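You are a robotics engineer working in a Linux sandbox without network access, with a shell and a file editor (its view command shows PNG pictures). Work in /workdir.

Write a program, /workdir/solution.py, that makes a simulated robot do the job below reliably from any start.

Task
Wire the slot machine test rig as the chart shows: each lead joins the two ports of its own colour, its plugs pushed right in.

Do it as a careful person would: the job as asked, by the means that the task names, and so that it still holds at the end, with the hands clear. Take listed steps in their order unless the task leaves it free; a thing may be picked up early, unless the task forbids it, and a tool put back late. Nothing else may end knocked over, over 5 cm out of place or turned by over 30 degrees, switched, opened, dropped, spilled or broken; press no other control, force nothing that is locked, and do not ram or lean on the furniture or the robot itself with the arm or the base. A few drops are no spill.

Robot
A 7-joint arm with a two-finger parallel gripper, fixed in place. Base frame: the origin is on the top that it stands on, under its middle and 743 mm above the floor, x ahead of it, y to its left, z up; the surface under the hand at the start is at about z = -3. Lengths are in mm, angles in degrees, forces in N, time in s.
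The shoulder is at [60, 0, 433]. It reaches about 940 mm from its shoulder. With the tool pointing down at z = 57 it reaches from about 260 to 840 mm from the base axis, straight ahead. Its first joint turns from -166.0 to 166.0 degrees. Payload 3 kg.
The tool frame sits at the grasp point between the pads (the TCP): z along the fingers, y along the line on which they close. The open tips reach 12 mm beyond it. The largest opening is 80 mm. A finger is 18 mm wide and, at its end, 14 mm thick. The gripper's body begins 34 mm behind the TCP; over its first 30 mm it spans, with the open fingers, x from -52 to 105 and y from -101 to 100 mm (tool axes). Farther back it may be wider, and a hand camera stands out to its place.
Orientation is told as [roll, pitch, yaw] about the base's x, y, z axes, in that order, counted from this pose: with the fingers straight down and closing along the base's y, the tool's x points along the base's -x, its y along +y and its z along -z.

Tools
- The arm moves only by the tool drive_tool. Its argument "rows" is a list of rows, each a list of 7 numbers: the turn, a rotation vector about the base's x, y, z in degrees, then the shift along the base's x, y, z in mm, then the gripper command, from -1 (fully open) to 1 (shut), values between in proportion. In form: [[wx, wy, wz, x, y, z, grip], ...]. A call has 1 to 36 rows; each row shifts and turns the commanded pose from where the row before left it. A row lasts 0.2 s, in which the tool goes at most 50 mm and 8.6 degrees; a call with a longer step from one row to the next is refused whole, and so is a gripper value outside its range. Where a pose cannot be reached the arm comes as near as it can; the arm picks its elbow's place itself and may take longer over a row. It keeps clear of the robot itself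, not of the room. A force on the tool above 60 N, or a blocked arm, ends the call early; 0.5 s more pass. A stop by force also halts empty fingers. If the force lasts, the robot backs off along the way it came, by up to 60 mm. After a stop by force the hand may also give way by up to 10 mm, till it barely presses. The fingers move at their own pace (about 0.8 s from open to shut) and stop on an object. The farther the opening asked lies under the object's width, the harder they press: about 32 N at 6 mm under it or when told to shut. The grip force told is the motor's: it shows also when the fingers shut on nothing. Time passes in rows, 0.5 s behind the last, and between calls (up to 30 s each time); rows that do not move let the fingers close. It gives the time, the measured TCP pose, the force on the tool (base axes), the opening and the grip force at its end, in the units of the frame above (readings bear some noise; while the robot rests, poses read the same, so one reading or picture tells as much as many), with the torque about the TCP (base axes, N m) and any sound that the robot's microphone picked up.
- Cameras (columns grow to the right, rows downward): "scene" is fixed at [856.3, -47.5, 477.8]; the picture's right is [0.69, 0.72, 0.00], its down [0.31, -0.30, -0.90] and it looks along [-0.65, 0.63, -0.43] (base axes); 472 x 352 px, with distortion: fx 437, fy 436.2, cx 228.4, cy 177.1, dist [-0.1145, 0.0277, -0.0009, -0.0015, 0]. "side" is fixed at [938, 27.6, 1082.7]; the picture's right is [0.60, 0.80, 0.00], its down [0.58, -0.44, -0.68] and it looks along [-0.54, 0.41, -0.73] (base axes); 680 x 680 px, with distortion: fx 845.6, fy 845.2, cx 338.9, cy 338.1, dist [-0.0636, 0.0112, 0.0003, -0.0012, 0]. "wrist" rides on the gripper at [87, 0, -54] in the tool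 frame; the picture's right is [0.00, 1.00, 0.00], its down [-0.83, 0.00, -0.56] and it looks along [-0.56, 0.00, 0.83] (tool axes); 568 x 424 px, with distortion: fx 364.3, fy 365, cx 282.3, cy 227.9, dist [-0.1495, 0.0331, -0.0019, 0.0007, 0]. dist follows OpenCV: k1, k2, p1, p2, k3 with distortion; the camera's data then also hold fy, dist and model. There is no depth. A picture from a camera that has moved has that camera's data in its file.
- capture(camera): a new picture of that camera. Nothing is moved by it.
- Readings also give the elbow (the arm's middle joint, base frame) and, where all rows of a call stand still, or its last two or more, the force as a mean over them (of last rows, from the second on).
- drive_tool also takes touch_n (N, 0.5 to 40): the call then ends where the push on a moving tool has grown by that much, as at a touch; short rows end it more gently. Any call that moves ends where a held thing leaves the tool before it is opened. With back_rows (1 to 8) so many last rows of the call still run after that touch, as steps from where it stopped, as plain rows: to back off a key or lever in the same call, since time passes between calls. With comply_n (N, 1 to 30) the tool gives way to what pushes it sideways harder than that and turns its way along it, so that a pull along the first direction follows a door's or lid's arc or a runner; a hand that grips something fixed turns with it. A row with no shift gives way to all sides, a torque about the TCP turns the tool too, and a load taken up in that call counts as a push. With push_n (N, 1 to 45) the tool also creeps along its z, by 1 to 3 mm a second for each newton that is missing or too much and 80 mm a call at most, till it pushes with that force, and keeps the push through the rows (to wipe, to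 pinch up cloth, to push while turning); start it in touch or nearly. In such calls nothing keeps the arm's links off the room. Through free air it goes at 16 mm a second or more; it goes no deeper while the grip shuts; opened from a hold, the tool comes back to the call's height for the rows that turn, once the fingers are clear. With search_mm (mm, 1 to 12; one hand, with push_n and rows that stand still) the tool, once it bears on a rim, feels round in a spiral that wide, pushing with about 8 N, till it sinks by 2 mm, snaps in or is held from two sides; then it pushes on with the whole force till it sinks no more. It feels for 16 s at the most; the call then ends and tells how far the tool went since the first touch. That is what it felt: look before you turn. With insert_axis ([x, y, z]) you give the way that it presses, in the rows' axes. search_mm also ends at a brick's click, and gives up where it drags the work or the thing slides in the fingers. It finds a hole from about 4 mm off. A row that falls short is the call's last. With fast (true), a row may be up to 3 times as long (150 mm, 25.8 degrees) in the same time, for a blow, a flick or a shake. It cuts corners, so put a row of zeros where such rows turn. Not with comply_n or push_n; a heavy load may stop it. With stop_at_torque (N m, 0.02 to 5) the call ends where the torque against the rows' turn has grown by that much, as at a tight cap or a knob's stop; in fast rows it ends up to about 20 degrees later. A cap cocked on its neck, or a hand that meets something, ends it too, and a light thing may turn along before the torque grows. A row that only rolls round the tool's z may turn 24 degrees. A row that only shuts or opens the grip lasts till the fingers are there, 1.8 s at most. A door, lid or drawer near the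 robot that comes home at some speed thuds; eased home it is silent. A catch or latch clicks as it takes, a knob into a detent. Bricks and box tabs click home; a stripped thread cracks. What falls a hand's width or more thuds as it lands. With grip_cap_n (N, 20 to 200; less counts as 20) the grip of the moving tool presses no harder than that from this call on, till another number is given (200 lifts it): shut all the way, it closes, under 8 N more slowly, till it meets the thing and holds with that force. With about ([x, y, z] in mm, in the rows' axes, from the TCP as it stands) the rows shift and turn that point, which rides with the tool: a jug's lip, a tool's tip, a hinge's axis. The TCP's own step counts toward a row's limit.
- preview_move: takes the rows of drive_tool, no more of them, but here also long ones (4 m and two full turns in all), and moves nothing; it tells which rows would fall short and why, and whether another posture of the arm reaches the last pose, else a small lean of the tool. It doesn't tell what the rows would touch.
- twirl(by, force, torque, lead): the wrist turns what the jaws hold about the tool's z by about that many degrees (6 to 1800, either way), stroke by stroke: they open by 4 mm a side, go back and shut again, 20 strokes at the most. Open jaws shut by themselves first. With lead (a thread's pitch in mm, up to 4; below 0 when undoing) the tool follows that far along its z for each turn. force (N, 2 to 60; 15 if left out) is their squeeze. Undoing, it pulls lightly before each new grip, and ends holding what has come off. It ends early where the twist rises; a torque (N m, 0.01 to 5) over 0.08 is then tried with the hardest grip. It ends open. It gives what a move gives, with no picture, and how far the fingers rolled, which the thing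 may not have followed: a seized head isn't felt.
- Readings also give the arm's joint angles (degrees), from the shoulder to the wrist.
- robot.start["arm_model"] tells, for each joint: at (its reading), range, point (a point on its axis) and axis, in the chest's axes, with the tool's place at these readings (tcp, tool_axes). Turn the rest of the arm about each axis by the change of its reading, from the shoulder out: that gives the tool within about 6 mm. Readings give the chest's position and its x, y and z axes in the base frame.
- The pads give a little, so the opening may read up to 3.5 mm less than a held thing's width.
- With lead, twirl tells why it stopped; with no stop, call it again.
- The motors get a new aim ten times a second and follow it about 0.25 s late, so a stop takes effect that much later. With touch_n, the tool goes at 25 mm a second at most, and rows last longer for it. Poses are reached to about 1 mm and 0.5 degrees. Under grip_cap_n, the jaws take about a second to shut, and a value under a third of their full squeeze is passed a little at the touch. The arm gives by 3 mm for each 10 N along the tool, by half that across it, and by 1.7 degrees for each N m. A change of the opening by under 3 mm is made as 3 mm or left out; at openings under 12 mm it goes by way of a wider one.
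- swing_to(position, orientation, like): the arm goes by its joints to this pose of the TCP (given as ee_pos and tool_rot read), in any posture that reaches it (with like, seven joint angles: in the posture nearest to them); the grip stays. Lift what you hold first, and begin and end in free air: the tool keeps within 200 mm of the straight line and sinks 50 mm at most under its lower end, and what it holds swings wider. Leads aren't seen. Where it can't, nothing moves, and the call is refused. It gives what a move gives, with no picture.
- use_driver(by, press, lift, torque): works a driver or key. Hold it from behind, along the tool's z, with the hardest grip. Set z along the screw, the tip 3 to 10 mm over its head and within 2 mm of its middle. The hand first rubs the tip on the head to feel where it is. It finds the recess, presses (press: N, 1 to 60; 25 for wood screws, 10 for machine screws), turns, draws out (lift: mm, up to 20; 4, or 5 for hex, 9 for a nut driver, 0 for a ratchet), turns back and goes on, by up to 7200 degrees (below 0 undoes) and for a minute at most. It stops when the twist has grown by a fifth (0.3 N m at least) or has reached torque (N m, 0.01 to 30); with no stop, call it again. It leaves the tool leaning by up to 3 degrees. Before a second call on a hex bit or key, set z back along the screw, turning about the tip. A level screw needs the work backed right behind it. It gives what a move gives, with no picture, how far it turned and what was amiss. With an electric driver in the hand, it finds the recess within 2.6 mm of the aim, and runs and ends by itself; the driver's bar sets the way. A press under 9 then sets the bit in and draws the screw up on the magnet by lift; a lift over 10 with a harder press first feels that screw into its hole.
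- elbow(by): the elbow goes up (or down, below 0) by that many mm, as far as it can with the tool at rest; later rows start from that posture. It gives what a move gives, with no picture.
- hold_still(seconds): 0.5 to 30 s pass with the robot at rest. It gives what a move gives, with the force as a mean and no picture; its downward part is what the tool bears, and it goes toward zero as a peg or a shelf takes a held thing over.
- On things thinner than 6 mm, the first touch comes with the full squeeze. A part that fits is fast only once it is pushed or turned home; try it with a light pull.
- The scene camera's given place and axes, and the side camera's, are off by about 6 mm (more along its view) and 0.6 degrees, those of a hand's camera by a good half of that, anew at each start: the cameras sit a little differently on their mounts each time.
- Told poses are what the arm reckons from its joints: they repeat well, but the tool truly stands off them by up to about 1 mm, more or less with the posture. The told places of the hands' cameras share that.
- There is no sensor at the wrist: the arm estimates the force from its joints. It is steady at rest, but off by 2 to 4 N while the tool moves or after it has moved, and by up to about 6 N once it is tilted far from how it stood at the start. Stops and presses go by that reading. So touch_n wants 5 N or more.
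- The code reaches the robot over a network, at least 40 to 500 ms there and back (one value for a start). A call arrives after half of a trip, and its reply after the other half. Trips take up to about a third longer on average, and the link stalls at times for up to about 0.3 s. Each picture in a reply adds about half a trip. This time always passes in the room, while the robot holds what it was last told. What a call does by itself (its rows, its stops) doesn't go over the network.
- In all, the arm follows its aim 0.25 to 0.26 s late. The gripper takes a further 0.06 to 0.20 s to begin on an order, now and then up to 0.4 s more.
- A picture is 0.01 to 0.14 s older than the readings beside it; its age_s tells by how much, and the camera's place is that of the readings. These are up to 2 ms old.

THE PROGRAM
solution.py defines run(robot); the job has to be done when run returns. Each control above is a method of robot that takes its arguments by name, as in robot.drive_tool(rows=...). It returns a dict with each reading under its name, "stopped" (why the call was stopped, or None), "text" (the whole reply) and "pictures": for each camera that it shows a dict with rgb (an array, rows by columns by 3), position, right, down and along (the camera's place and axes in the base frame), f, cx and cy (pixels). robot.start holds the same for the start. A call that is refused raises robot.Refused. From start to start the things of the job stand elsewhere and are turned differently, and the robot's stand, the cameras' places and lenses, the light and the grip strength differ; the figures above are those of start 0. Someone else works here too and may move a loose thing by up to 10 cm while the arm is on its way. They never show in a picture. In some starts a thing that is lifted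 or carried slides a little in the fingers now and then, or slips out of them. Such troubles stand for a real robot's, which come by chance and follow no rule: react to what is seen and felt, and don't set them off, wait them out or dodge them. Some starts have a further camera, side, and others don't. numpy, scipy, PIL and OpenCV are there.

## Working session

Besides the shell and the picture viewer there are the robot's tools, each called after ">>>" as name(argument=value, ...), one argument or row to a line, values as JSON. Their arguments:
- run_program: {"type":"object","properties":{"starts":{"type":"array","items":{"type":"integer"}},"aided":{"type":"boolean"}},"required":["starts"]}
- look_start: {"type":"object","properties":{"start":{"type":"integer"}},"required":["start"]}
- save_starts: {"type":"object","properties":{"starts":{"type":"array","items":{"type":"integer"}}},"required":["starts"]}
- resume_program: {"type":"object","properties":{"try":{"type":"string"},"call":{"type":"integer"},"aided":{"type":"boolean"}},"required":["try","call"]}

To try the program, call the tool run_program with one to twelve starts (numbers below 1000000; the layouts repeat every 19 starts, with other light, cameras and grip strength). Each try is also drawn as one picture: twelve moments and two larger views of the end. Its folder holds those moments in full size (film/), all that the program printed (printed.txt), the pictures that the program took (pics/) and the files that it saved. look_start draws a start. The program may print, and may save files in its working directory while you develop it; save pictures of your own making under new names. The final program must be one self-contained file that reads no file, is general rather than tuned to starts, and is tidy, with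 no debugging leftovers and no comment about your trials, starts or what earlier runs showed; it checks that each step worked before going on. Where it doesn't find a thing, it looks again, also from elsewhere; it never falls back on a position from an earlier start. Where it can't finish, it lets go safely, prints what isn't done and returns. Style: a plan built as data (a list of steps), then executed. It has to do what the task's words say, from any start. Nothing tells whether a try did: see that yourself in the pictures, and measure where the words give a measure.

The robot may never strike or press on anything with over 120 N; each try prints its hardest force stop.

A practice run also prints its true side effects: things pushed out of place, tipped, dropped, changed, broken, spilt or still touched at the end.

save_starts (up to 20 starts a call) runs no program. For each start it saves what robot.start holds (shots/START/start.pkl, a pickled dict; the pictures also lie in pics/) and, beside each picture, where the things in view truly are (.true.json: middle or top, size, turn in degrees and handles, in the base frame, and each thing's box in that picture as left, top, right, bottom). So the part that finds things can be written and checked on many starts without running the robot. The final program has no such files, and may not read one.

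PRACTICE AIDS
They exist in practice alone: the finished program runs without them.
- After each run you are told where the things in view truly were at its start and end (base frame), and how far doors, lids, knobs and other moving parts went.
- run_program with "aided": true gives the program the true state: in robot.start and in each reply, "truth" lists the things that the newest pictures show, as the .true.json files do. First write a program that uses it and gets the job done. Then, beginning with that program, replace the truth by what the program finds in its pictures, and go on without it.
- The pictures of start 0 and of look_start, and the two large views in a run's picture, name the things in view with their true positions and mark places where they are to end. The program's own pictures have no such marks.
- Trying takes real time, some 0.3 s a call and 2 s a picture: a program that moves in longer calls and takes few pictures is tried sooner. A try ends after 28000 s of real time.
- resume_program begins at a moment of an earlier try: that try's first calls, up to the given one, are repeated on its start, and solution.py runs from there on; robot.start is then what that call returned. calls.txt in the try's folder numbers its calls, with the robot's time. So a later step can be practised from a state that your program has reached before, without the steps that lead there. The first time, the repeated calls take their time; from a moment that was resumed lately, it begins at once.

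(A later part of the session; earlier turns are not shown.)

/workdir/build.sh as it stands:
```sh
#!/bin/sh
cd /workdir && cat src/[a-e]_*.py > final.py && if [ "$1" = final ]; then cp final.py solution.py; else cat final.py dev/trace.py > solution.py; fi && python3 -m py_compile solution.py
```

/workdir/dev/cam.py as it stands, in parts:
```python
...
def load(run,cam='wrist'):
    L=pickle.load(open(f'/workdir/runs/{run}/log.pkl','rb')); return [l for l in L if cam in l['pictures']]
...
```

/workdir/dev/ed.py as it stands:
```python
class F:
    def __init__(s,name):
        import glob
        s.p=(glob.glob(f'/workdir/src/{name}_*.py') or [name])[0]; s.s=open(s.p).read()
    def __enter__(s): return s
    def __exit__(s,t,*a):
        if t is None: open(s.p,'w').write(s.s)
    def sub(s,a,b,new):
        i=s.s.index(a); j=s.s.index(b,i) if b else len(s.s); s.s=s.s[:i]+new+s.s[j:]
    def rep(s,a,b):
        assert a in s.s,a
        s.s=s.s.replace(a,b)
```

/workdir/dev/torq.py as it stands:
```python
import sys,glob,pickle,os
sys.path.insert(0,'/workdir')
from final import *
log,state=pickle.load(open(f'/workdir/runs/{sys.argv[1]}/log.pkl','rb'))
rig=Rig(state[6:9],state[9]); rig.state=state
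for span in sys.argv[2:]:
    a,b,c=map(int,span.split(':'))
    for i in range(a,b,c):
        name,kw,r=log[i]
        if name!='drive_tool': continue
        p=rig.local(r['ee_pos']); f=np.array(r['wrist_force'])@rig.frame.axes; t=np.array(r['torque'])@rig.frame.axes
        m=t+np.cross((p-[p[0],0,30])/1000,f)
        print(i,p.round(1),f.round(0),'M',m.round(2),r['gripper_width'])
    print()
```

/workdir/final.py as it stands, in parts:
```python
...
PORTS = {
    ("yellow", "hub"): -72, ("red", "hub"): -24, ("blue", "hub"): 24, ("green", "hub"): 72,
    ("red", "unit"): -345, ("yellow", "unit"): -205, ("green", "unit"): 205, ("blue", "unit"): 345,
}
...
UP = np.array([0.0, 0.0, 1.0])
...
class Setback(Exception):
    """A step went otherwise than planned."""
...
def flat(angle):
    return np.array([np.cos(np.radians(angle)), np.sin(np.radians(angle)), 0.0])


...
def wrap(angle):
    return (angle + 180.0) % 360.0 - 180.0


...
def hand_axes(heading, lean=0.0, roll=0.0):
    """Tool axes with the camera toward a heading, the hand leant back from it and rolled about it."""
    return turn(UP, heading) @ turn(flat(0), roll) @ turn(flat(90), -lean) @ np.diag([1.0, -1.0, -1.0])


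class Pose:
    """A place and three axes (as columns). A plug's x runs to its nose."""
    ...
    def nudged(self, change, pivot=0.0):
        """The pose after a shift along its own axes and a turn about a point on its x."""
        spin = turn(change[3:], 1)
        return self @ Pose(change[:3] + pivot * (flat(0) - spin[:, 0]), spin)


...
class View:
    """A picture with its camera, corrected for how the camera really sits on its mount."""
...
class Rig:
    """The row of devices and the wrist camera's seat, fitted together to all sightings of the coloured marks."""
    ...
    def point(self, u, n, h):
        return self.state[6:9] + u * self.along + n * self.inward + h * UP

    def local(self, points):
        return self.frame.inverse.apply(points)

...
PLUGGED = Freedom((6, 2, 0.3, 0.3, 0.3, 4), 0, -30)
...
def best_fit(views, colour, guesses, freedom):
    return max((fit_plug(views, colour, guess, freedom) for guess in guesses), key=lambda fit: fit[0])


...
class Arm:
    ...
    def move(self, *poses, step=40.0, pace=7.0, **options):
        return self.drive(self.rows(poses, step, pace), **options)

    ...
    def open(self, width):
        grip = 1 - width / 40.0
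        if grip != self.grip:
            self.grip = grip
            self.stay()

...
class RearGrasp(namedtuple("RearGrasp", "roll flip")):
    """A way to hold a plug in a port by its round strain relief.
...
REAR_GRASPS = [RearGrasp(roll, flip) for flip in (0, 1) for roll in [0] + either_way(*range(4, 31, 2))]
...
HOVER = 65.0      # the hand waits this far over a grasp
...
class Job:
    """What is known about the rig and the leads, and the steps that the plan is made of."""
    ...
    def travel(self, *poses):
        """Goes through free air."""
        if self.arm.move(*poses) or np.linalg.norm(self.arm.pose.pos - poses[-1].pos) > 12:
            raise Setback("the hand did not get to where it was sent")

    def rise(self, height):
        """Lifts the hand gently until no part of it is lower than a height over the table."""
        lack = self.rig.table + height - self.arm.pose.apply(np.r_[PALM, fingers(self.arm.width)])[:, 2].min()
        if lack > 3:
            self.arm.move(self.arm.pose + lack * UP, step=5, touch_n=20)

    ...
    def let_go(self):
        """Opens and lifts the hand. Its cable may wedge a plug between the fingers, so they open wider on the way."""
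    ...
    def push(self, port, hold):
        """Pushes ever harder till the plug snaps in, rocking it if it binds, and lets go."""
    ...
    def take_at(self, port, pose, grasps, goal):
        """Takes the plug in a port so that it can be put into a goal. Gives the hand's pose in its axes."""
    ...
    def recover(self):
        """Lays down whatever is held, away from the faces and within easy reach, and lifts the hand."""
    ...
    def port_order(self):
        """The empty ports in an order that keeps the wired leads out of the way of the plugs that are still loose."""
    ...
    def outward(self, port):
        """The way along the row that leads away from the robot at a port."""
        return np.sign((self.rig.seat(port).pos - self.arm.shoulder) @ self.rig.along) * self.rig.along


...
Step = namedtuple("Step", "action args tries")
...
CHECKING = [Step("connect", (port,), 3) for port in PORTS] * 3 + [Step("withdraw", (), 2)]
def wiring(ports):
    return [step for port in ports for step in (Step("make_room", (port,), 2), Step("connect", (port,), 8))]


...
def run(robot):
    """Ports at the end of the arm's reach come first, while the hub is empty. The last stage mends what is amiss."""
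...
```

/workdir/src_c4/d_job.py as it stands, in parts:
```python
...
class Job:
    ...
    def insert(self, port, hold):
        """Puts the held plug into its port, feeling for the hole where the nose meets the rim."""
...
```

View /tmp/a.png

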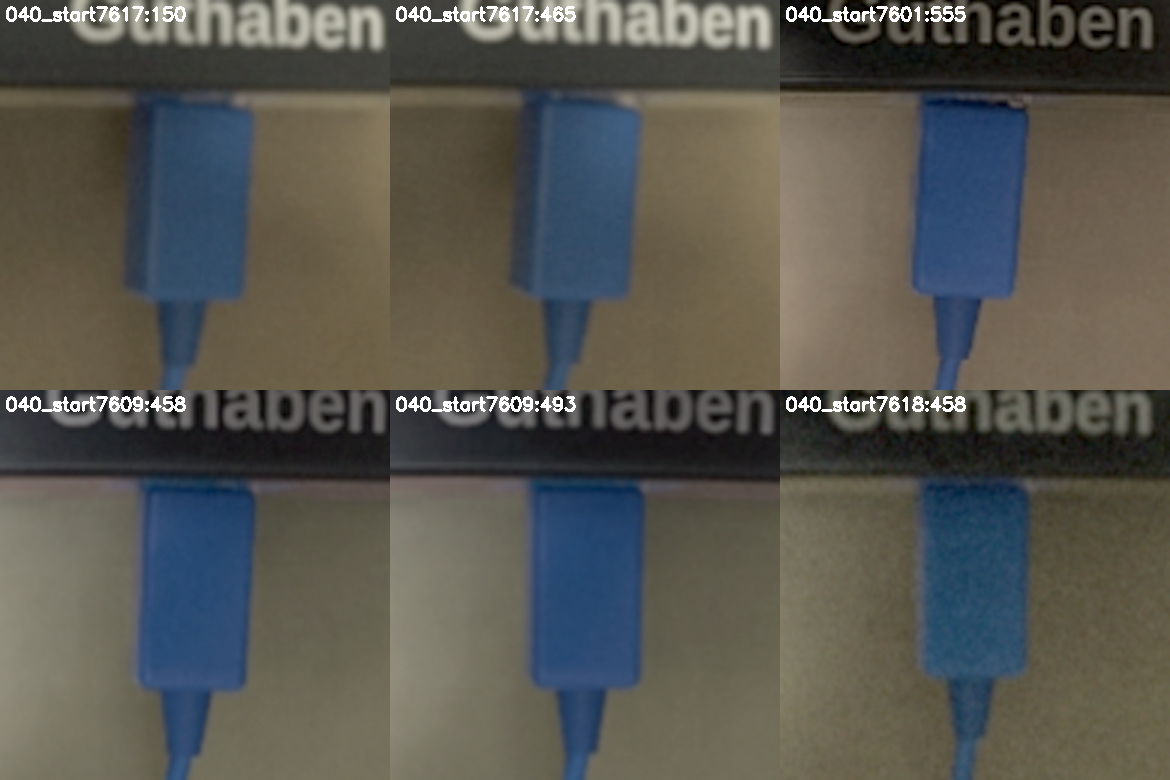

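```bash
cd /workdir && python3 dev/brief.py 040_start7609 | grep "blue unit" | cut -c1-700; grep -n "push" runs/040_start7609/say.txt | sed -n '1p;$p'; for r in 040_start7601 040_start7604 040_start7612 040_start7617 040_start7618 040_start7602 040_start7600 039_start7603 039_start7605 039_start7608 039_start7610 039_start7614 039_start7616; do echo $r $(grep -m1 -A1 "^  push" runs/$r/say.txt); done; python3 dev/torq.py 040_start7617 131:150:1; python3 dev/torq.py 040_start7601 212:229:1
```

```text
[blue unit] | to(166 -65 h0) | pick (331 -119 h-16) G(6,-18,0,-4,0,0) | lay | pick (166 -64 h15) G(22,0,0,-4,0,0) | hold #80 [0 -0.8 0] w 18.1 s0.87 | ease 11:5.2 | inspect #98 0.94 p(-5.3 -3.2 -1.1) [0 -3 8] out | take P(27 -22 h8) R(-14,0) | out 8.1 8.1 | hold #124 [0 -0.9 0.2] w 8.1 s0.96 [0 0.5 1.1] w0 8.1 | ease 7:5.3 | push snap@17 | inspect #146 0.65 p(1.2 0.7 -0.1)
[blue unit] | inspect #458 0.73 p(-0.8 0.3 -0.1) [-0 0 -4] out | take P(344 -19 h0) R(-12,0) | push 6:0.6 20:0.5 27:0.4 33:0.4 40:0.3 X | inspect #493 0.64 p(1.3 0.1 -0.1)
[blue unit]
[blue unit]
35:  push 8:4.7 13:4.5 17:3.9 15:0.6snap 23:0.7 = None
139:  push 6:0.6 13:0.5 20:0.5 23:0.4 27:0.4 30:0.4 33:0.4 37:0.4 40:0.3 = None
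040_start7601 push 8:5.6 13:5.5 20:5.4 25:5.4 25:5.3 29:5.0 32:4.9 37:4.8 38:1.1snap = None inspect #229 0.94 p(-0.8 0.7 -0.1)
040_start7604 push 7:5.6 9:3.6 11:0.4snap 20:0.4 25:0.4 = None inspect #147 0.76 p(-0.4 0.5 -0.1)
040_start7612 push 7:5.0 13:5.0 18:4.8 22:4.8 26:4.8 30:4.7 28:2.6 33:-0.6snap = None inspect #247 0.65 p(1.1 0.2 0.1)
040_start7617 push 7:5.6 12:5.2 14:2.8 16:0.5snap 24:0.5 = None inspect #150 0.80 p(-1.0 1.5 0.1)
040_start7618 push 6:6.0 11:5.0 15:2.6 16:0.0snap 25:-0.2 = None inspect #145 0.67 p(2.0 0.0 -0.0)
040_start7602 push 5:5.1 7:2.1 12:0.4snap 19:0.3 26:0.1 = None inspect #215 0.52 p(1.6 0.7 0.1)
040_start7600 push 8:-1.0 14:-1.0 18:-1.0 25:-1.0 = None inspect #176 0.77 p(1.0 -0.4 -0.0)
039_start7603 push 6:5.4 13:4.9 16:4.3 15:0.0snap 25:-0.0 = None inspect #114 0.72 p(1.2 0.2 0.1)
039_start7605 push 6:6.1 13:6.0 17:4.6 22:4.5 18:0.5snap 25:0.4 = None inspect #152 0.98 p(0.6 0.4 0.0)
039_start7608 push 8:6.1 10:4.5 11:1.4snap 20:0.6 25:0.7 = None inspect #114 1.00 p(0.6 0.3 -0.0)
039_start7610 push 8:6.0 11:4.9 16:3.6 18:0.2snap 23:0.1 = None inspect #136 0.77 p(1.3 -0.4 -0.0)
039_start7614 push 8:5.1 12:5.1 11:0.6snap 18:0.4 25:0.5 = None inspect #131 0.78 p(0.2 0.1 -0.1)
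039_start7616 push 5:4.4 6:2.1 13:0.7snap 20:0.6 26:0.6 = None inspect #113 0.67 p(0.7 0.2 -0.0)
131 [343.5 -53.2  33.6] [ 0. -1. -0.] M [ 0.19  0.02 -0.14] 7.6
132 [343.7 -50.   33. ] [-2. -3. -2.] M [ 0.23 -0.11 -0.3 ] 7.6
133 [343.3 -49.   32.9] [ 1. -5. -3.] M [ 0.24 -0.08 -0.33] 7.6
134 [343.4 -48.6  33.3] [ 0. -6. -2.] M [ 0.21 -0.09 -0.32] 7.6
135 [343.5 -48.5  33.2] [-2. -8. -2.] M [ 0.25 -0.06 -0.32] 7.6
136 [343.1 -47.5  33.3] [ -0. -10.  -2.] M [ 0.28 -0.02 -0.32] 7.6
137 [343.2 -47.5  33.5] [-0. -5. -3.] M [ 0.22 -0.01 -0.31] 7.6
138 [343.2 -47.6  33.5] [-1. -7. -2.] M [ 0.21 -0.   -0.29] 7.6
139 [342.8 -47.2  34.3] [  2. -12.  -3.] M [ 0.26  0.09 -0.3 ] 7.6
140 [342.7 -44.8  34.2] [  0. -14.  -2.] M [ 0.23  0.04 -0.22] 7.6
141 [343.  -42.5  34.4] [ -0. -16.  -2.] M [ 0.21  0.06 -0.29] 7.6
142 [342.8 -42.4  34.8] [  1. -24.  -2.] M [ 0.13  0.11 -0.24] 7.6
143 [342.6 -42.5  35.4] [-1. -5. -2.] M [ 0.31  0.16 -0.11] 7.6
144 [344.7 -41.6  37.8] [ 2. -5. -1.] M [ 0.29  0.08 -0.09] 26.2
145 [343.8 -41.8  46.8] [ 0. -5. -2.] M [ 0.15  0.19 -0.16] 26.6
146 [343.3 -40.8  45.8] [ 1. -1. -0.] M [ 0.15  0.26 -0.07] 43.7
147 [343.3 -40.6  87. ] [ 1. -2.  0.] M [ 0.46  0.29 -0.04] 43.7
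149 [307.7 -57.  132.6] [-1. -2.  1.] M [ 0.39  0.16 -0.22] 43.7

212 [342.5 -48.8  37. ] [ 3. -7. -1.] M [0.03 0.21 0.12] 7.8
213 [342.4 -48.9  36.8] [ 1. -8. -0.] M [-0.06  0.15  0.09] 7.8
214 [342.3 -48.9  36.9] [  1. -13.   0.] M [-0.06  0.19  0.07] 7.8
215 [341.9 -48.7  37.3] [  1. -20.   0.] M [0.05 0.31 0.06] 7.8
216 [341.9 -48.7  37.4] [  3. -25.  -1.] M [0.18 0.38 0.03] 7.8
217 [341.8 -48.7  37.4] [  2. -25.  -0.] M [ 0.17  0.3  -0.02] 7.8
218 [342.  -48.3  37.7] [  1. -29.   0.] M [ 0.09  0.16 -0.12] 7.8
219 [341.8 -48.3  37.6] [  1. -32.   1.] M [-0.06  0.25 -0.22] 7.8
220 [341.2 -48.2  38.2] [  2. -37.  -0.] M [ 0.05  0.28 -0.21] 7.8
221 [342.4 -45.3  37.6] [  3. -38.  -1.] M [0.29 0.18 0.07] 7.6
222 [342.5 -45.3  37.5] [  2. -11.  -0.] M [ 0.09  0.13 -0.03] 7.6
223 [342.6 -45.3  37.5] [-0. -2.  1.] M [ 0.06  0.07 -0.04] 27.6
224 [343.  -41.4  47.5] [ 1. -2. -0.] M [ 0.19  0.16 -0.07] 27.6
225 [343.  -41.3  47.4] [ 1. -2. -0.] M [ 0.19  0.14 -0.08] 44.4
226 [342.5 -41.6  85.5] [-0. -1.  1.] M [-0.    0.05 -0.1 ] 44.4
228 [326.3 -72.4 147.3] [ 2. -2.  3.] M [0.23 0.53 0.26] 44.4
```

```bash
cd /workdir && cat > /tmp/k.py <<'E'
import sys,glob,pickle,os,re
sys.path.insert(0,'/workdir')
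from final import *
from multiprocessing import Pool
def one(run):
    s=open(run+'/say.txt').read()
    log,state=pickle.load(open(run+'/log.pkl','rb'))
    rig=Rig(state[6:9],state[9]); rig.state=state
    last={}
    for l in s.split('\n'):
        m=re.match(r'connect \[(\w+) (\w+)\]',l)
        if m: port=m.groups()
        m=re.match(r'  inspect #(\d+) [\d.]+ p',l)
        if m: last[port]=int(m[1])
    out=[]
    for port in PORTS:
        if port not in last: out.append('-'); continue
        seat=rig.seat(port); front=17
        guesses = [seat] + [seat.nudged(np.r_[-6, 0, 0, 0, 0, yaw], front) for yaw in (0, 14, -14)]
        sc,pose=best_fit([View(log[last[port]][2]['pictures']['wrist'],rig.mount)],port[0],guesses,PLUGGED)
        d=seat.inverse@pose
        out.append('%4.1f/%4.1f'%(d.pos[0],d.heading))
    return run[14:]+'  '+'  '.join(out)
print(list(PORTS))
with Pool(4) as p: print('\n'.join(p.map(one,sorted(glob.glob('/workdir/runs/03[89]*')+glob.glob('/workdir/runs/040*')))))
E
python3 /tmp/k.py; python3 - <<'E'
import pickle
log,state=pickle.load(open('/workdir/runs/038_start5701/log.pkl','rb'))
for n,k,r in log[::-1]:
    if r.get('truth'):
        for t in r['truth'][:8]: print(t)
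        break
E
```

```text
[('yellow', 'hub'), ('red', 'hub'), ('blue', 'hub'), ('green', 'hub'), ('red', 'unit'), ('yellow', 'unit'), ('green', 'unit'), ('blue', 'unit')]
038_start5701  -0.2/-0.6   0.2/-0.2   0.5/-0.1  -0.2/ 2.0   0.6/-0.1   1.6/-0.1   2.2/-1.2   1.7/ 0.1
038_start5712   0.5/-0.5   0.2/-0.1   0.1/ 0.0  -0.2/ 0.6   0.5/ 0.1   1.3/-0.2   1.3/-0.2   0.9/-1.8
038_start5713   0.6/-0.1   0.5/-0.1   0.3/ 0.0   0.1/-0.0   0.5/ 0.0   1.7/-0.4   0.9/-0.6   0.9/-0.8
038_start5717   0.3/-0.6   0.1/-0.2  -0.0/ 0.0  -0.2/-0.0   0.3/-0.0   2.0/-0.1   1.3/-0.5   0.6/-1.9
038_start5718   0.1/-0.6  -0.2/-0.0  -0.0/ 0.4  -0.1/ 0.3  -0.0/ 0.1   1.0/-0.2  -0.1/-0.2   0.9/-2.4
039_start7603   0.7/ 0.1   0.2/-0.3   0.2/ 0.3  -0.8/ 1.6   0.4/ 0.1   1.2/ 0.3   1.8/ 0.2   1.4/-0.5
039_start7605   0.5/-0.3   0.1/ 0.0  -0.2/ 0.1   0.1/ 0.4   0.4/ 0.0   1.0/ 0.3  -0.1/ 0.1   0.5/-0.4
039_start7607  -0.3/ 0.0   0.1/-0.3   0.2/-0.1  -0.2/ 0.1   0.1/-0.1   2.5/-0.1   0.6/-0.3   1.3/-0.2
039_start7608   0.4/-0.1   0.2/ 0.2   0.5/-0.3   0.2/ 1.0   0.7/-0.1   1.6/-0.1   1.9/-0.5   1.3/-1.1
039_start7610   0.0/-0.2   0.1/-0.0   0.2/-0.1   0.1/ 0.2   0.2/ 0.3   0.6/-0.0  -0.1/-0.2   1.6/-0.7
039_start7611   0.2/-0.4   0.5/-0.2   0.6/-0.0   0.7/-0.0   0.4/-0.0   2.1/-0.2   2.6/-0.0   1.7/-0.6
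039_start7614  -0.1/ 0.4   0.1/-0.0  -0.0/-0.1   0.1/ 0.4   0.2/ 0.6   1.5/ 0.2   0.4/-0.2   1.1/-1.9
039_start7616   0.5/-0.3   0.4/-0.0   0.0/-0.0  -0.0/ 0.6   0.1/ 0.2   1.8/-0.2   2.1/-0.4   1.7/-2.6
040_start7600  -0.7/-0.6  -0.3/-0.2   0.3/ 0.0   0.5/-0.1   0.4/ 0.1   0.3/ 0.0   2.2/-0.2   0.8/-1.7
040_start7601   0.4/-0.7   0.4/-0.0   0.1/ 1.5  -0.0/ 0.7  -0.0/ 0.2   1.9/ 0.2   1.6/-1.6  -0.7/-5.0
040_start7602   0.4/-0.5   0.2/-0.3   0.3/ 0.2  -0.0/ 1.1   0.5/ 0.0   1.8/-0.3   2.4/-0.0   1.4/-2.8
040_start7604  -0.5/-0.5   0.0/ 0.0   0.4/-0.3   0.6/ 0.0  -0.2/ 0.1   1.0/ 0.0   0.7/-0.3   0.0/-2.9
040_start7606   0.2/-0.1   0.4/-0.1   0.3/-0.8  -0.2/ 0.3  -0.0/ 0.4   1.4/ 0.3   1.7/-0.4   1.0/-0.7
040_start7609   0.8/-0.1   0.3/-0.3   0.2/ 0.0  -0.3/ 0.8   0.3/-0.0   1.9/-0.1   2.2/-0.3   1.3/-0.3
040_start7612   0.5/-0.1  -0.0/ 0.2   0.6/-0.4   0.0/ 0.1  -0.2/-0.0   1.5/-0.0   0.0/-0.2  -0.6/-1.1
040_start7613   0.4/ 0.1   0.6/-0.1   0.2/-0.0   0.1/ 0.2   0.8/ 0.1   2.0/ 0.2   0.8/ 0.2   7.2/ 2.4
040_start7615   0.2/-0.2   0.4/ 0.2   0.2/-0.2   0.2/ 0.3   0.0/-0.0  -0.6/ 2.1   2.0/-0.4   1.6/-0.6
040_start7617  -0.6/-1.1  -0.1/-0.1   0.4/ 0.7  -0.1/-0.3  -0.0/-0.1   1.4/ 0.3   0.3/-0.4  -0.7/-4.6
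040_start7618  -0.3/-0.6  -0.0/-0.0  -0.3/ 0.1   0.1/ 0.3   0.3/ 0.7   0.8/ 0.1   2.2/-0.6   2.1/-0.5
{'name': 'red lead', 'centre': [355.0, -238.0, 7.0], 'corners': [[493.0, -212.0, 10.0], [497.0, -149.0, 25.0], [182.0, -210.0, 26.0], [209.0, -258.0, 14.0]], 'top_z': 26.0}
{'name': 'red plug', 'centre': [492.0, -123.0, 25.0], 'size': [19.0, 14.0, 56.0], 'yaw': 11.0, 'tilt': 90, 'foot_top_z': [18.0, 32.0]}
{'name': 'red plug', 'centre': [177.0, -184.0, 25.0], 'size': [19.0, 14.0, 56.0], 'yaw': 11.0, 'tilt': 89, 'foot_top_z': [18.0, 33.0]}
{'name': 'yellow lead', 'centre': [393.0, -208.0, 19.0], 'corners': [[448.0, -205.0, 17.0], [450.0, -158.0, 25.0], [320.0, -183.0, 25.0], [342.0, -224.0, 18.0]], 'top_z': 25.0}
{'name': 'yellow plug', 'centre': [445.0, -131.0, 25.0], 'size': [19.0, 14.0, 59.0], 'yaw': 11.0, 'tilt': 90, 'foot_top_z': [18.0, 32.0]}
{'name': 'yellow plug', 'centre': [315.0, -156.0, 25.0], 'size': [19.0, 14.0, 59.0], 'yaw': 11.0, 'tilt': 90, 'foot_top_z': [18.0, 33.0]}
{'name': 'green lead', 'centre': [671.0, -147.0, 15.0], 'corners': [[732.0, -138.0, 16.0], [721.0, -106.0, 25.0], [593.0, -130.0, 25.0], [613.0, -161.0, 17.0]], 'top_z': 25.0}
{'name': 'green plug', 'centre': [587.0, -104.0, 25.0], 'size': [19.0, 14.0, 59.0], 'yaw': 13.0, 'tilt': 89, 'foot_top_z': [18.0, 33.0]}
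```

```bash
cd /workdir && cp -r src src_c6 && PYTHONPATH=dev python3 - <<'E'
from ed import F
with F('c') as f:
    f.rep('''    def reachable(self, poses):
        """Which poses the arm takes with its elbow up, not swung back, and room left in every joint."""
''','''    def postures(self, poses):
        """The joint angles for poses, with the elbow up, and which of them leave room in every joint."""
''')
    f.rep('''        return there & (joints[:, 1] > -22) & (room > [10, 2, 10, 2, 10, 4, 10]).all(1)
''','''        return joints, there & (joints[:, 1] > -22) & (room > [10, 2, 10, 2, 10, 4, 10]).all(1)

    def reachable(self, poses):
        return self.postures(poses)[1]
''')
    f.rep('''    force = property(lambda self: np.array(self.reading["wrist_force"], float))
''','''    force = property(lambda self: np.array(self.reading["wrist_force"], float))
    overturned = property(lambda self: abs(self.reading["joint angles"][4]) > 115)
''')
    f.rep('''    def strain(self, spin, shift):
''','''    def swing(self, pose):
        """Goes to a pose by the joints, into the plain posture."""
        angles = Rotation.from_matrix(pose.axes @ hand_axes(180).T).as_euler("xyz", degrees=True)
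        joints = self.postures([pose])[0][0]
        self.reading = self.robot.swing_to(position=pose.pos.tolist(), orientation=angles.tolist(), like=joints.tolist())

    def off(self, pose):
        return np.linalg.norm(self.pose.pos - pose.pos)

    def strain(self, spin, shift):
''')
with F('b') as f:
    f.rep('''    inward = property(lambda self: flat(self.heading))
''','''    inward = property(lambda self: flat(self.heading))
    station = property(lambda self: Pose(self.point(0, -110, 340), hand_axes(self.heading, 20)))
''')
with F('d') as f:
    f.rep('''np.linalg.norm(self.arm.pose.pos - poses[-1].pos) > 12''','''self.arm.off(poses[-1]) > 12''')
    f.rep('''        above = Pose(self.rig.point(0, -110, 340), hand_axes(heading, 20))
''','''        above = self.rig.station
''')
    f.rep('''            raise Setback("the plug caught on something or slipped out")
''','''            raise Setback("the plug caught on something or slipped out")
        if self.arm.off(poses[-1] @ hold) > 8:
            raise Setback("the plug did not get to where it was sent")
''')
    f.rep('''            arm.move(spot, step=4, touch_n=8)
        self.let_go()
''','''            arm.move(spot, step=4, touch_n=8)
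        self.let_go()
        if arm.overturned:
            self.rise(200)
            arm.swing(rig.station)
''')
    f.rep('''"""Lays down whatever is held, away from the faces and within easy reach, and lifts the hand."""''','''"""Lays down whatever is held, off the faces and within easy reach, lifts the hand and rights the wrist."""''')
    f.rep('''        The plug is first carried past the hub's port, so that its cable comes to trail straight behind it.
''','''        The plug is first carried past the hub's port, so that its cable comes to trail straight behind it.
        The hand comes into its roll from the opposite one, so that the wrist bends back and does not turn over.
''')
    f.rep('''        hold = self.take_at(hub, pose, REAR_GRASPS, port)
''','''        self.travel(self.rig.seat(hub) @ RearGrasp(14 * self.outward(port) @ self.rig.along, 0).hold + HOVER * UP)
        hold = self.take_at(hub, pose, REAR_GRASPS, port)
''')
    f.rep('''SLACK = 1.1       # a plug that stands out farther is pushed again
''','''SLACK = 1.1       # a plug that stands out farther is pushed again
SKEW = 3.0        # and so is one that is turned by more degrees
''')
    f.rep('''        self.failed = []  ''','''        self.skews = {}          # how far their plugs were seen to be turned
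        self.failed = []  ''')
    f.rep('''            if x > -3 and abs(wrap(pose.heading - seat.heading)) < 12:
''','''            self.skews[port] = abs(wrap(pose.heading - seat.heading))
            if x > -3 and self.skews[port] < 12:
''')
    f.rep('''    def withdraw(self):
''','''    def straighten(self, port):
        """Pushes a plug once more if its cable has drawn it askew in its port."""
        if port in self.home and self.skews[port] > SKEW:
            self.push(port, self.take_at(port, self.rig.seat(port), REAR_GRASPS, port))

    def withdraw(self):
''')
with F('e') as f:
    f.rep('''CHECKING = [Step("connect", (port,), 3) for port in PORTS] * 3 + [Step("withdraw", (), 2)]
''','''CHECKING = [Step("connect", (port,), 3) for port in reversed(PORTS)]
FINISHING = CHECKING + [Step("straighten", (port,), 1) for port in PORTS] + 2 * CHECKING + [Step("withdraw", (), 2)]
''')
    f.rep("wiring(job.port_order()) + CHECKING","wiring(job.port_order()) + FINISHING")
E
./build.sh; awk 'length>120{print FILENAME": "FNR}' src/*.py
python3 - <<'E'
import pickle
log,state=pickle.load(open('runs/040_start7613/log.pkl','rb'))
src=open('final.py').read()
src+='''

def run(robot):
    job=Job(robot); arm=job.arm
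    state=np.array(%r)
    job.rig=rig=Rig(state[6:9],state[9]); rig.state=state
    J=lambda s: print(s, rig.local(arm.pose.pos).round(), np.round(arm.reading["joint angles"]), arm.width, arm.reading["stopped"], arm.reading.get("heard"))
    J("start"); arm.grip=1.0
    d=arm.drive
    def drive(*a,**k):
        r=d(*a,**k); J("d"); return r
    arm.drive=drive
    job.recover(); J("recovered")
''' % (state.tolist(),)
open('solution.py','w').write(src)
E
```

```text
src/c_arm.py: 128
```

>>> resume_program(
  try="040_start7613",
  call=162,
)

```text
start 7613: the program ran to its end; ended at 210 s after 8 calls; force stops 0; side effects: none; picture: runs/042_start7613/film.png
truly, at the start (base frame, mm): red lead middle [449.0, 293.0, -3.0]; red plug middle [308.0, 392.0, 3.0], turned 104.0 degrees; red plug middle [386.0, 138.0, 3.0], turned 122.0 degrees; yellow lead middle [391.0, 297.0, -1.0]; yellow plug middle [317.0, 337.0, 3.0], turned 99.0 degrees; yellow plug middle [326.0, 271.0, 3.0], turned 69.0 degrees; green lead middle [418.0, 544.0, -1.0]; green plug middle [344.0, 528.0, 3.0], turned 45.0 degrees; green plug middle [378.0, 631.0, 3.0], turned 61.0 degrees; blue lead middle [474.0, 514.0, -3.0]; blue plug middle [304.0, 452.0, 3.0], turned 48.0 degrees; blue plug middle [482.0, 687.0, 3.0], turned 48.0 degrees
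truly, at the end (base frame, mm): red lead middle [448.0, 293.0, -3.0]; red plug middle [308.0, 392.0, 3.0], turned 105.0 degrees; red plug middle [386.0, 138.0, 3.0], turned 122.0 degrees; yellow lead middle [391.0, 297.0, -1.0]; yellow plug middle [317.0, 337.0, 3.0], turned 99.0 degrees; yellow plug middle [326.0, 271.0, 3.0], turned 69.0 degrees; green lead middle [418.0, 544.0, -1.0]; green plug middle [344.0, 528.0, 3.0], turned 45.0 degrees; green plug middle [378.0, 631.0, 3.0], turned 60.0 degrees; blue lead middle [499.0, 561.0, -3.0]; blue plug middle [473.0, 477.0, 3.0], turned 43.0 degrees; blue plug middle [332.0, 648.0, 7.0], turned 89.0 degrees
start [212. -65.  63.] [  52.   81.   24.   42.  161.  -33. -106.] 7.7 None None
d [211. -70.  64.] [  52.   81.   24.   42.  161.  -33. -106.] 7.7 None None
d [210. -74.  59.] [  51.   82.   25.   41.  161.  -33. -107.] 7.7 None None
d [210. -74.  60.] [  51.   82.   25.   42.  161.  -33. -107.] 26.7 None None
d [210. -74.  69.] [  51.   80.   25.   44.  160.  -32. -106.] 26.7 None None
d [210. -74.  69.] [  51.   80.   25.   44.  160.  -32. -106.] 43.7 None None
d [210. -74.  92.] [  50.   76.   25.   48.  160.  -32. -105.] 43.7 None None
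d [209. -73. 150.] [  49.   67.   26.   56.  159.  -33. -102.] 43.7 None None
recovered [  -0. -109.  340.] [ 51.   9.  -3. 120.  19.  63.  46.] 43.7 None None
```

```bash
cd /workdir && PYTHONPATH=dev python3 - <<'E'
from ed import F
with F('c') as f:
    f.rep('''        joints = self.postures([pose])[0][0]
        self.reading = self.robot.swing_to(position=pose.pos.tolist(), orientation=angles.tolist(), like=joints.tolist())
''','''        joints = self.postures([pose])[0][0].tolist()
        self.reading = self.robot.swing_to(position=pose.pos.tolist(), orientation=angles.tolist(), like=joints)
''')
E
./build.sh; awk 'length>120{print FILENAME": "FNR}' src/*.py
```

```text
(no output)
```

>>> run_program(
  starts=[9513,11413,13313,9502,11402,9501,9517,9505],
)

```text
start 9513: the program ran to its end; ended at 521 s after 456 calls; force stops 0; side effects: none; picture: runs/043_start9513/film.png
truly, at the start (base frame, mm): red lead middle [449.0, 292.0, -3.0]; red plug middle [308.0, 392.0, 3.0], turned 105.0 degrees; red plug middle [386.0, 138.0, 3.0], turned 120.0 degrees; yellow lead middle [391.0, 298.0, -1.0]; yellow plug middle [317.0, 338.0, 3.0], turned 99.0 degrees; yellow plug middle [326.0, 271.0, 3.0], turned 69.0 degrees; green lead middle [417.0, 543.0, -1.0]; green plug middle [344.0, 528.0, 3.0], turned 43.0 degrees; green plug middle [378.0, 631.0, 3.0], turned 60.0 degrees; blue lead middle [474.0, 514.0, -3.0]; blue plug middle [304.0, 452.0, 3.0], turned 48.0 degrees; blue plug middle [482.0, 687.0, 3.0], turned 51.0 degrees; wiring chart middle [-33.0, 463.0, 128.0], turned 90.0 degrees
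truly, at the end (base frame, mm): red lead middle [338.0, 238.0, 7.0]; red plug middle [284.0, 414.0, 26.0], turned 81.0 degrees; red plug middle [232.0, 97.0, 26.0], turned 81.0 degrees; yellow lead middle [328.0, 290.0, 20.0]; yellow plug middle [274.0, 367.0, 26.0], turned 81.0 degrees; yellow plug middle [253.0, 236.0, 26.0], turned 81.0 degrees; green lead middle [374.0, 566.0, 20.0]; green plug middle [298.0, 509.0, 26.0], turned 81.0 degrees; green plug middle [319.0, 640.0, 26.0], turned 81.0 degrees; blue lead middle [405.0, 612.0, 7.0]; blue plug middle [292.0, 462.0, 26.0], turned 81.0 degrees; blue plug middle [344.0, 777.0, 26.0], turned 79.0 degrees; wiring chart middle [-33.0, 463.0, 128.0], turned 90.0 degrees
truly, parts that move: white pizza box inner wall turns from 90 (shut) to 0 (open) degrees: 0 at the start, 0 to 0 on the way, 0 at the end
All eight plugs are in.

start 11413: the program ran to its end; ended at 557 s after 458 calls; force stops 0; side effects: none; picture: runs/043_start11413/film.png
truly, at the start (base frame, mm): red lead middle [448.0, 293.0, -3.0]; red plug middle [309.0, 391.0, 3.0], turned 107.0 degrees; red plug middle [386.0, 138.0, 3.0], turned 120.0 degrees; yellow lead middle [390.0, 298.0, -1.0]; yellow plug middle [318.0, 338.0, 3.0], turned 100.0 degrees; yellow plug middle [324.0, 266.0, 3.0], turned 73.0 degrees; green lead middle [417.0, 543.0, -1.0]; green plug middle [343.0, 528.0, 3.0], turned 43.0 degrees; green plug middle [378.0, 631.0, 3.0], turned 60.0 degrees; blue lead middle [473.0, 514.0, -3.0]; blue plug middle [305.0, 456.0, 3.0], turned 46.0 degrees; blue plug middle [481.0, 687.0, 3.0], turned 51.0 degrees; wiring chart middle [-34.0, 463.0, 128.0], turned 90.0 degrees
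truly, at the end (base frame, mm): red lead middle [339.0, 238.0, 7.0]; red plug middle [284.0, 414.0, 25.0], turned 80.0 degrees; red plug middle [232.0, 97.0, 26.0], turned 81.0 degrees; yellow lead middle [328.0, 291.0, 21.0]; yellow plug middle [274.0, 367.0, 26.0], turned 81.0 degrees; yellow plug middle [253.0, 236.0, 26.0], turned 81.0 degrees; green lead middle [373.0, 566.0, 19.0]; green plug middle [298.0, 509.0, 26.0], turned 81.0 degrees; green plug middle [319.0, 641.0, 26.0], turned 81.0 degrees; blue lead middle [404.0, 612.0, 7.0]; blue plug middle [292.0, 462.0, 26.0], turned 81.0 degrees; blue plug middle [344.0, 778.0, 25.0], turned 80.0 degrees; wiring chart middle [-34.0, 463.0, 128.0], turned 90.0 degrees
All eight plugs are in.

start 13313: the program ran to its end; ended at 590 s after 515 calls; force stops 0; side effects: none; picture: runs/043_start13313/film.png
truly, at the start (base frame, mm): red lead middle [448.0, 293.0, -3.0]; red plug middle [309.0, 388.0, 3.0], turned 109.0 degrees; red plug middle [385.0, 139.0, 3.0], turned 119.0 degrees; yellow lead middle [391.0, 298.0, -1.0]; yellow plug middle [319.0, 338.0, 3.0], turned 100.0 degrees; yellow plug middle [323.0, 264.0, 3.0], turned 74.0 degrees; green lead middle [417.0, 543.0, -1.0]; green plug middle [342.0, 528.0, 3.0], turned 44.0 degrees; green plug middle [378.0, 630.0, 3.0], turned 59.0 degrees; blue lead middle [473.0, 515.0, -3.0]; blue plug middle [305.0, 456.0, 3.0], turned 46.0 degrees; blue plug middle [481.0, 686.0, 3.0], turned 51.0 degrees
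truly, at the end (base frame, mm): red lead middle [339.0, 238.0, 6.0]; red plug middle [284.0, 414.0, 25.0], turned 80.0 degrees; red plug middle [232.0, 98.0, 25.0], turned 82.0 degrees; yellow lead middle [329.0, 290.0, 21.0]; yellow plug middle [275.0, 367.0, 26.0], turned 80.0 degrees; yellow plug middle [253.0, 236.0, 26.0], turned 81.0 degrees; green lead middle [374.0, 566.0, 19.0]; green plug middle [298.0, 509.0, 25.0], turned 81.0 degrees; green plug middle [319.0, 640.0, 26.0], turned 81.0 degrees; blue lead middle [404.0, 611.0, 7.0]; blue plug middle [292.0, 461.0, 26.0], turned 81.0 degrees; blue plug middle [344.0, 777.0, 26.0], turned 78.0 degrees; wiring chart middle [-33.0, 463.0, 128.0], turned 90.0 degrees
All eight plugs are in.

start 9502: the program ran to its end; ended at 660 s after 604 calls; force stops 0; side effects: none; picture: runs/043_start9502/film.png
truly, at the start (base frame, mm): red lead middle [332.0, -404.0, -1.0]; red plug middle [513.0, -396.0, 4.0], turned -29.0 degrees; red plug middle [135.0, -316.0, 4.0], turned 43.0 degrees; yellow lead middle [345.0, -333.0, 0.0]; yellow plug middle [390.0, -270.0, 4.0], turned 13.0 degrees; yellow plug middle [284.0, -257.0, 4.0], turned 8.0 degrees; green lead middle [630.0, -358.0, 3.0]; green plug middle [556.0, -307.0, 5.0], turned 12.0 degrees; green plug middle [698.0, -277.0, 4.0], turned -16.0 degrees; blue lead middle [668.0, -348.0, 0.0]; blue plug middle [511.0, -257.0, 4.0], turned 5.0 degrees; blue plug middle [827.0, -253.0, 4.0], turned -8.0 degrees
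truly, at the end (base frame, mm): red lead middle [330.0, -301.0, 10.0]; red plug middle [490.0, -221.0, 27.0], turned 0.0 degrees; red plug middle [169.0, -219.0, 28.0], turned 0.0 degrees; yellow lead middle [375.0, -284.0, 22.0]; yellow plug middle [442.0, -219.0, 27.0], turned -1.0 degrees; yellow plug middle [310.0, -218.0, 28.0], turned 0.0 degrees; green lead middle [653.0, -286.0, 21.0]; green plug middle [587.0, -219.0, 27.0], turned 0.0 degrees; green plug middle [719.0, -220.0, 27.0], turned 0.0 degrees; blue lead middle [702.0, -308.0, 9.0]; blue plug middle [538.0, -221.0, 27.0], turned 0.0 degrees; blue plug middle [858.0, -223.0, 27.0], turned -3.0 degrees; wiring chart middle [609.0, 97.0, 130.0], turned -12.0 degrees
truly, parts that move: white pizza box inner wall turns from 90 (shut) to 0 (open) degrees: 0 at the start, 0 to 0 on the way, 0 at the end
All eight plugs are in.

start 11402: the program ran to its end; ended at 559 s after 512 calls; force stops 0; side effects: none; picture: runs/043_start11402/film.png
truly, at the start (base frame, mm): red lead middle [345.0, -395.0, 0.0]; red plug middle [556.0, -393.0, 4.0], turned -51.0 degrees; red plug middle [136.0, -318.0, 4.0], turned 47.0 degrees; yellow lead middle [345.0, -332.0, 0.0]; yellow plug middle [396.0, -266.0, 4.0], turned 6.0 degrees; yellow plug middle [286.0, -259.0, 4.0], turned 5.0 degrees; green lead middle [632.0, -358.0, 3.0]; green plug middle [556.0, -306.0, 5.0], turned 14.0 degrees; green plug middle [699.0, -278.0, 4.0], turned -14.0 degrees; blue lead middle [668.0, -348.0, 0.0]; blue plug middle [511.0, -257.0, 4.0], turned 5.0 degrees; blue plug middle [827.0, -253.0, 4.0], turned -8.0 degrees; wiring chart middle [609.0, 97.0, 130.0], turned -12.0 degrees
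truly, at the end (base frame, mm): red lead middle [330.0, -302.0, 9.0]; red plug middle [490.0, -221.0, 26.0], turned -1.0 degrees; red plug middle [169.0, -219.0, 27.0], turned 0.0 degrees; yellow lead middle [375.0, -284.0, 22.0]; yellow plug middle [442.0, -219.0, 27.0], turned -1.0 degrees; yellow plug middle [310.0, -218.0, 27.0], turned 0.0 degrees; green lead middle [653.0, -286.0, 22.0]; green plug middle [586.0, -220.0, 28.0], turned 0.0 degrees; green plug middle [719.0, -220.0, 27.0], turned 0.0 degrees; blue lead middle [703.0, -308.0, 9.0]; blue plug middle [538.0, -221.0, 27.0], turned 0.0 degrees; blue plug middle [859.0, -223.0, 27.0], turned -2.0 degrees; wiring chart middle [609.0, 97.0, 130.0], turned -12.0 degrees
truly, parts that move: white pizza box inner wall turns from 90 (shut) to 0 (open) degrees: 0 at the start, 0 to 0 on the way, 0 at the end
All eight plugs are in.

start 9501: the program ran to its end; ended at 954 s after 776 calls; force stops 0; side effects: none; picture: runs/043_start9501/film.png
truly, at the start (base frame, mm): red lead middle [331.0, -329.0, -3.0]; red plug middle [518.0, -218.0, 2.0], turned -37.0 degrees; red plug middle [199.0, -280.0, 2.0], turned -27.0 degrees; yellow lead middle [280.0, -279.0, -2.0]; yellow plug middle [360.0, -219.0, 2.0], turned -36.0 degrees; yellow plug middle [245.0, -206.0, 2.0], turned -14.0 degrees; green lead middle [721.0, -236.0, 4.0]; green plug middle [670.0, -168.0, 2.0], turned 3.0 degrees; green plug middle [759.0, -173.0, 6.0], turned -2.0 degrees; blue lead middle [729.0, -207.0, -2.0]; blue plug middle [550.0, -135.0, 2.0], turned 35.0 degrees; blue plug middle [858.0, -85.0, 2.0], turned 1.0 degrees
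truly, at the end (base frame, mm): red lead middle [356.0, -238.0, 6.0]; red plug middle [492.0, -123.0, 25.0], turned 11.0 degrees; red plug middle [177.0, -184.0, 25.0], turned 11.0 degrees; yellow lead middle [393.0, -208.0, 18.0]; yellow plug middle [445.0, -131.0, 25.0], turned 10.0 degrees; yellow plug middle [315.0, -156.0, 25.0], turned 11.0 degrees; green lead middle [670.0, -146.0, 13.0]; green plug middle [587.0, -103.0, 25.0], turned 11.0 degrees; green plug middle [717.0, -78.0, 25.0], turned 10.0 degrees; blue lead middle [723.0, -153.0, 8.0]; blue plug middle [541.0, -115.0, 25.0], turned 13.0 degrees; blue plug middle [855.0, -54.0, 25.0], turned 11.0 degrees; wiring chart middle [367.0, 202.0, 128.0], turned 13.0 degrees
All eight plugs are in.

start 9517: the program ran to its end; ended at 646 s after 447 calls; force stops 0; side effects: none; picture: runs/043_start9517/film.png
truly, at the start (base frame, mm): red lead middle [289.0, -409.0, -5.0]; red plug middle [475.0, -415.0, 0.0], turned -36.0 degrees; red plug middle [134.0, -254.0, 0.0], turned 24.0 degrees; yellow lead middle [339.0, -384.0, -5.0]; yellow plug middle [419.0, -317.0, 0.0], turned -19.0 degrees; yellow plug middle [254.0, -324.0, 0.0], turned 25.0 degrees; green lead middle [615.0, -359.0, -5.0]; green plug middle [597.0, -278.0, 0.0], turned -35.0 degrees; green plug middle [659.0, -314.0, 0.0], turned 20.0 degrees; blue lead middle [619.0, -384.0, -5.0]; blue plug middle [535.0, -258.0, 0.0], turned -52.0 degrees; blue plug middle [768.0, -333.0, 0.0], turned -4.0 degrees
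truly, at the end (base frame, mm): red lead middle [292.0, -335.0, 4.0]; red plug middle [454.0, -251.0, 22.0], turned -1.0 degrees; red plug middle [133.0, -247.0, 23.0], turned -1.0 degrees; yellow lead middle [338.0, -314.0, 17.0]; yellow plug middle [406.0, -249.0, 23.0], turned -1.0 degrees; yellow plug middle [273.0, -247.0, 23.0], turned -1.0 degrees; green lead middle [615.0, -317.0, 16.0]; green plug middle [550.0, -251.0, 23.0], turned -1.0 degrees; green plug middle [683.0, -253.0, 23.0], turned -1.0 degrees; blue lead middle [671.0, -340.0, 5.0]; blue plug middle [503.0, -252.0, 23.0], turned 0.0 degrees; blue plug middle [823.0, -257.0, 23.0], turned -2.0 degrees; wiring chart middle [552.0, 66.0, 125.0], turned 10.0 degrees
All eight plugs are in.

start 9505: the program ran to its end; ended at 615 s after 512 calls; force stops 0; side effects: none; picture: runs/043_start9505/film.png
truly, at the start (base frame, mm): red lead middle [359.0, -403.0, -5.0]; red plug middle [475.0, -304.0, 2.0], turned 22.0 degrees; red plug middle [203.0, -309.0, 2.0], turned 13.0 degrees; yellow lead middle [323.0, -335.0, -3.0]; yellow plug middle [405.0, -299.0, 2.0], turned -31.0 degrees; yellow plug middle [278.0, -242.0, 2.0], turned 12.0 degrees; green lead middle [647.0, -322.0, -3.0]; green plug middle [569.0, -272.0, 2.0], turned 19.0 degrees; green plug middle [694.0, -239.0, 2.0], turned 6.0 degrees; blue lead middle [654.0, -377.0, -3.0]; blue plug middle [493.0, -271.0, 2.0], turned -5.0 degrees; blue plug middle [825.0, -299.0, 2.0], turned -29.0 degrees; salami baguette middle [-95.0, -292.0, 17.0], turned 7.0 degrees
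truly, at the end (base frame, mm): red lead middle [314.0, -299.0, 6.0]; red plug middle [473.0, -209.0, 24.0], turned 2.0 degrees; red plug middle [153.0, -219.0, 24.0], turned 2.0 degrees; yellow lead middle [361.0, -277.0, 17.0]; yellow plug middle [425.0, -209.0, 24.0], turned 2.0 degrees; yellow plug middle [293.0, -213.0, 24.0], turned 2.0 degrees; green lead middle [638.0, -267.0, 18.0]; green plug middle [570.0, -204.0, 24.0], turned 2.0 degrees; green plug middle [702.0, -199.0, 24.0], turned 2.0 degrees; blue lead middle [700.0, -288.0, 7.0]; blue plug middle [522.0, -207.0, 24.0], turned 2.0 degrees; blue plug middle [842.0, -197.0, 24.0], turned 1.0 degrees; wiring chart middle [481.0, 119.0, 127.0], turned -11.0 degrees
truly, parts that move: white pizza box inner wall turns from 90 (shut) to 0 (open) degrees: 0 at the start, 0 to 0 on the way, 0 at the end
All eight plugs are in.
```

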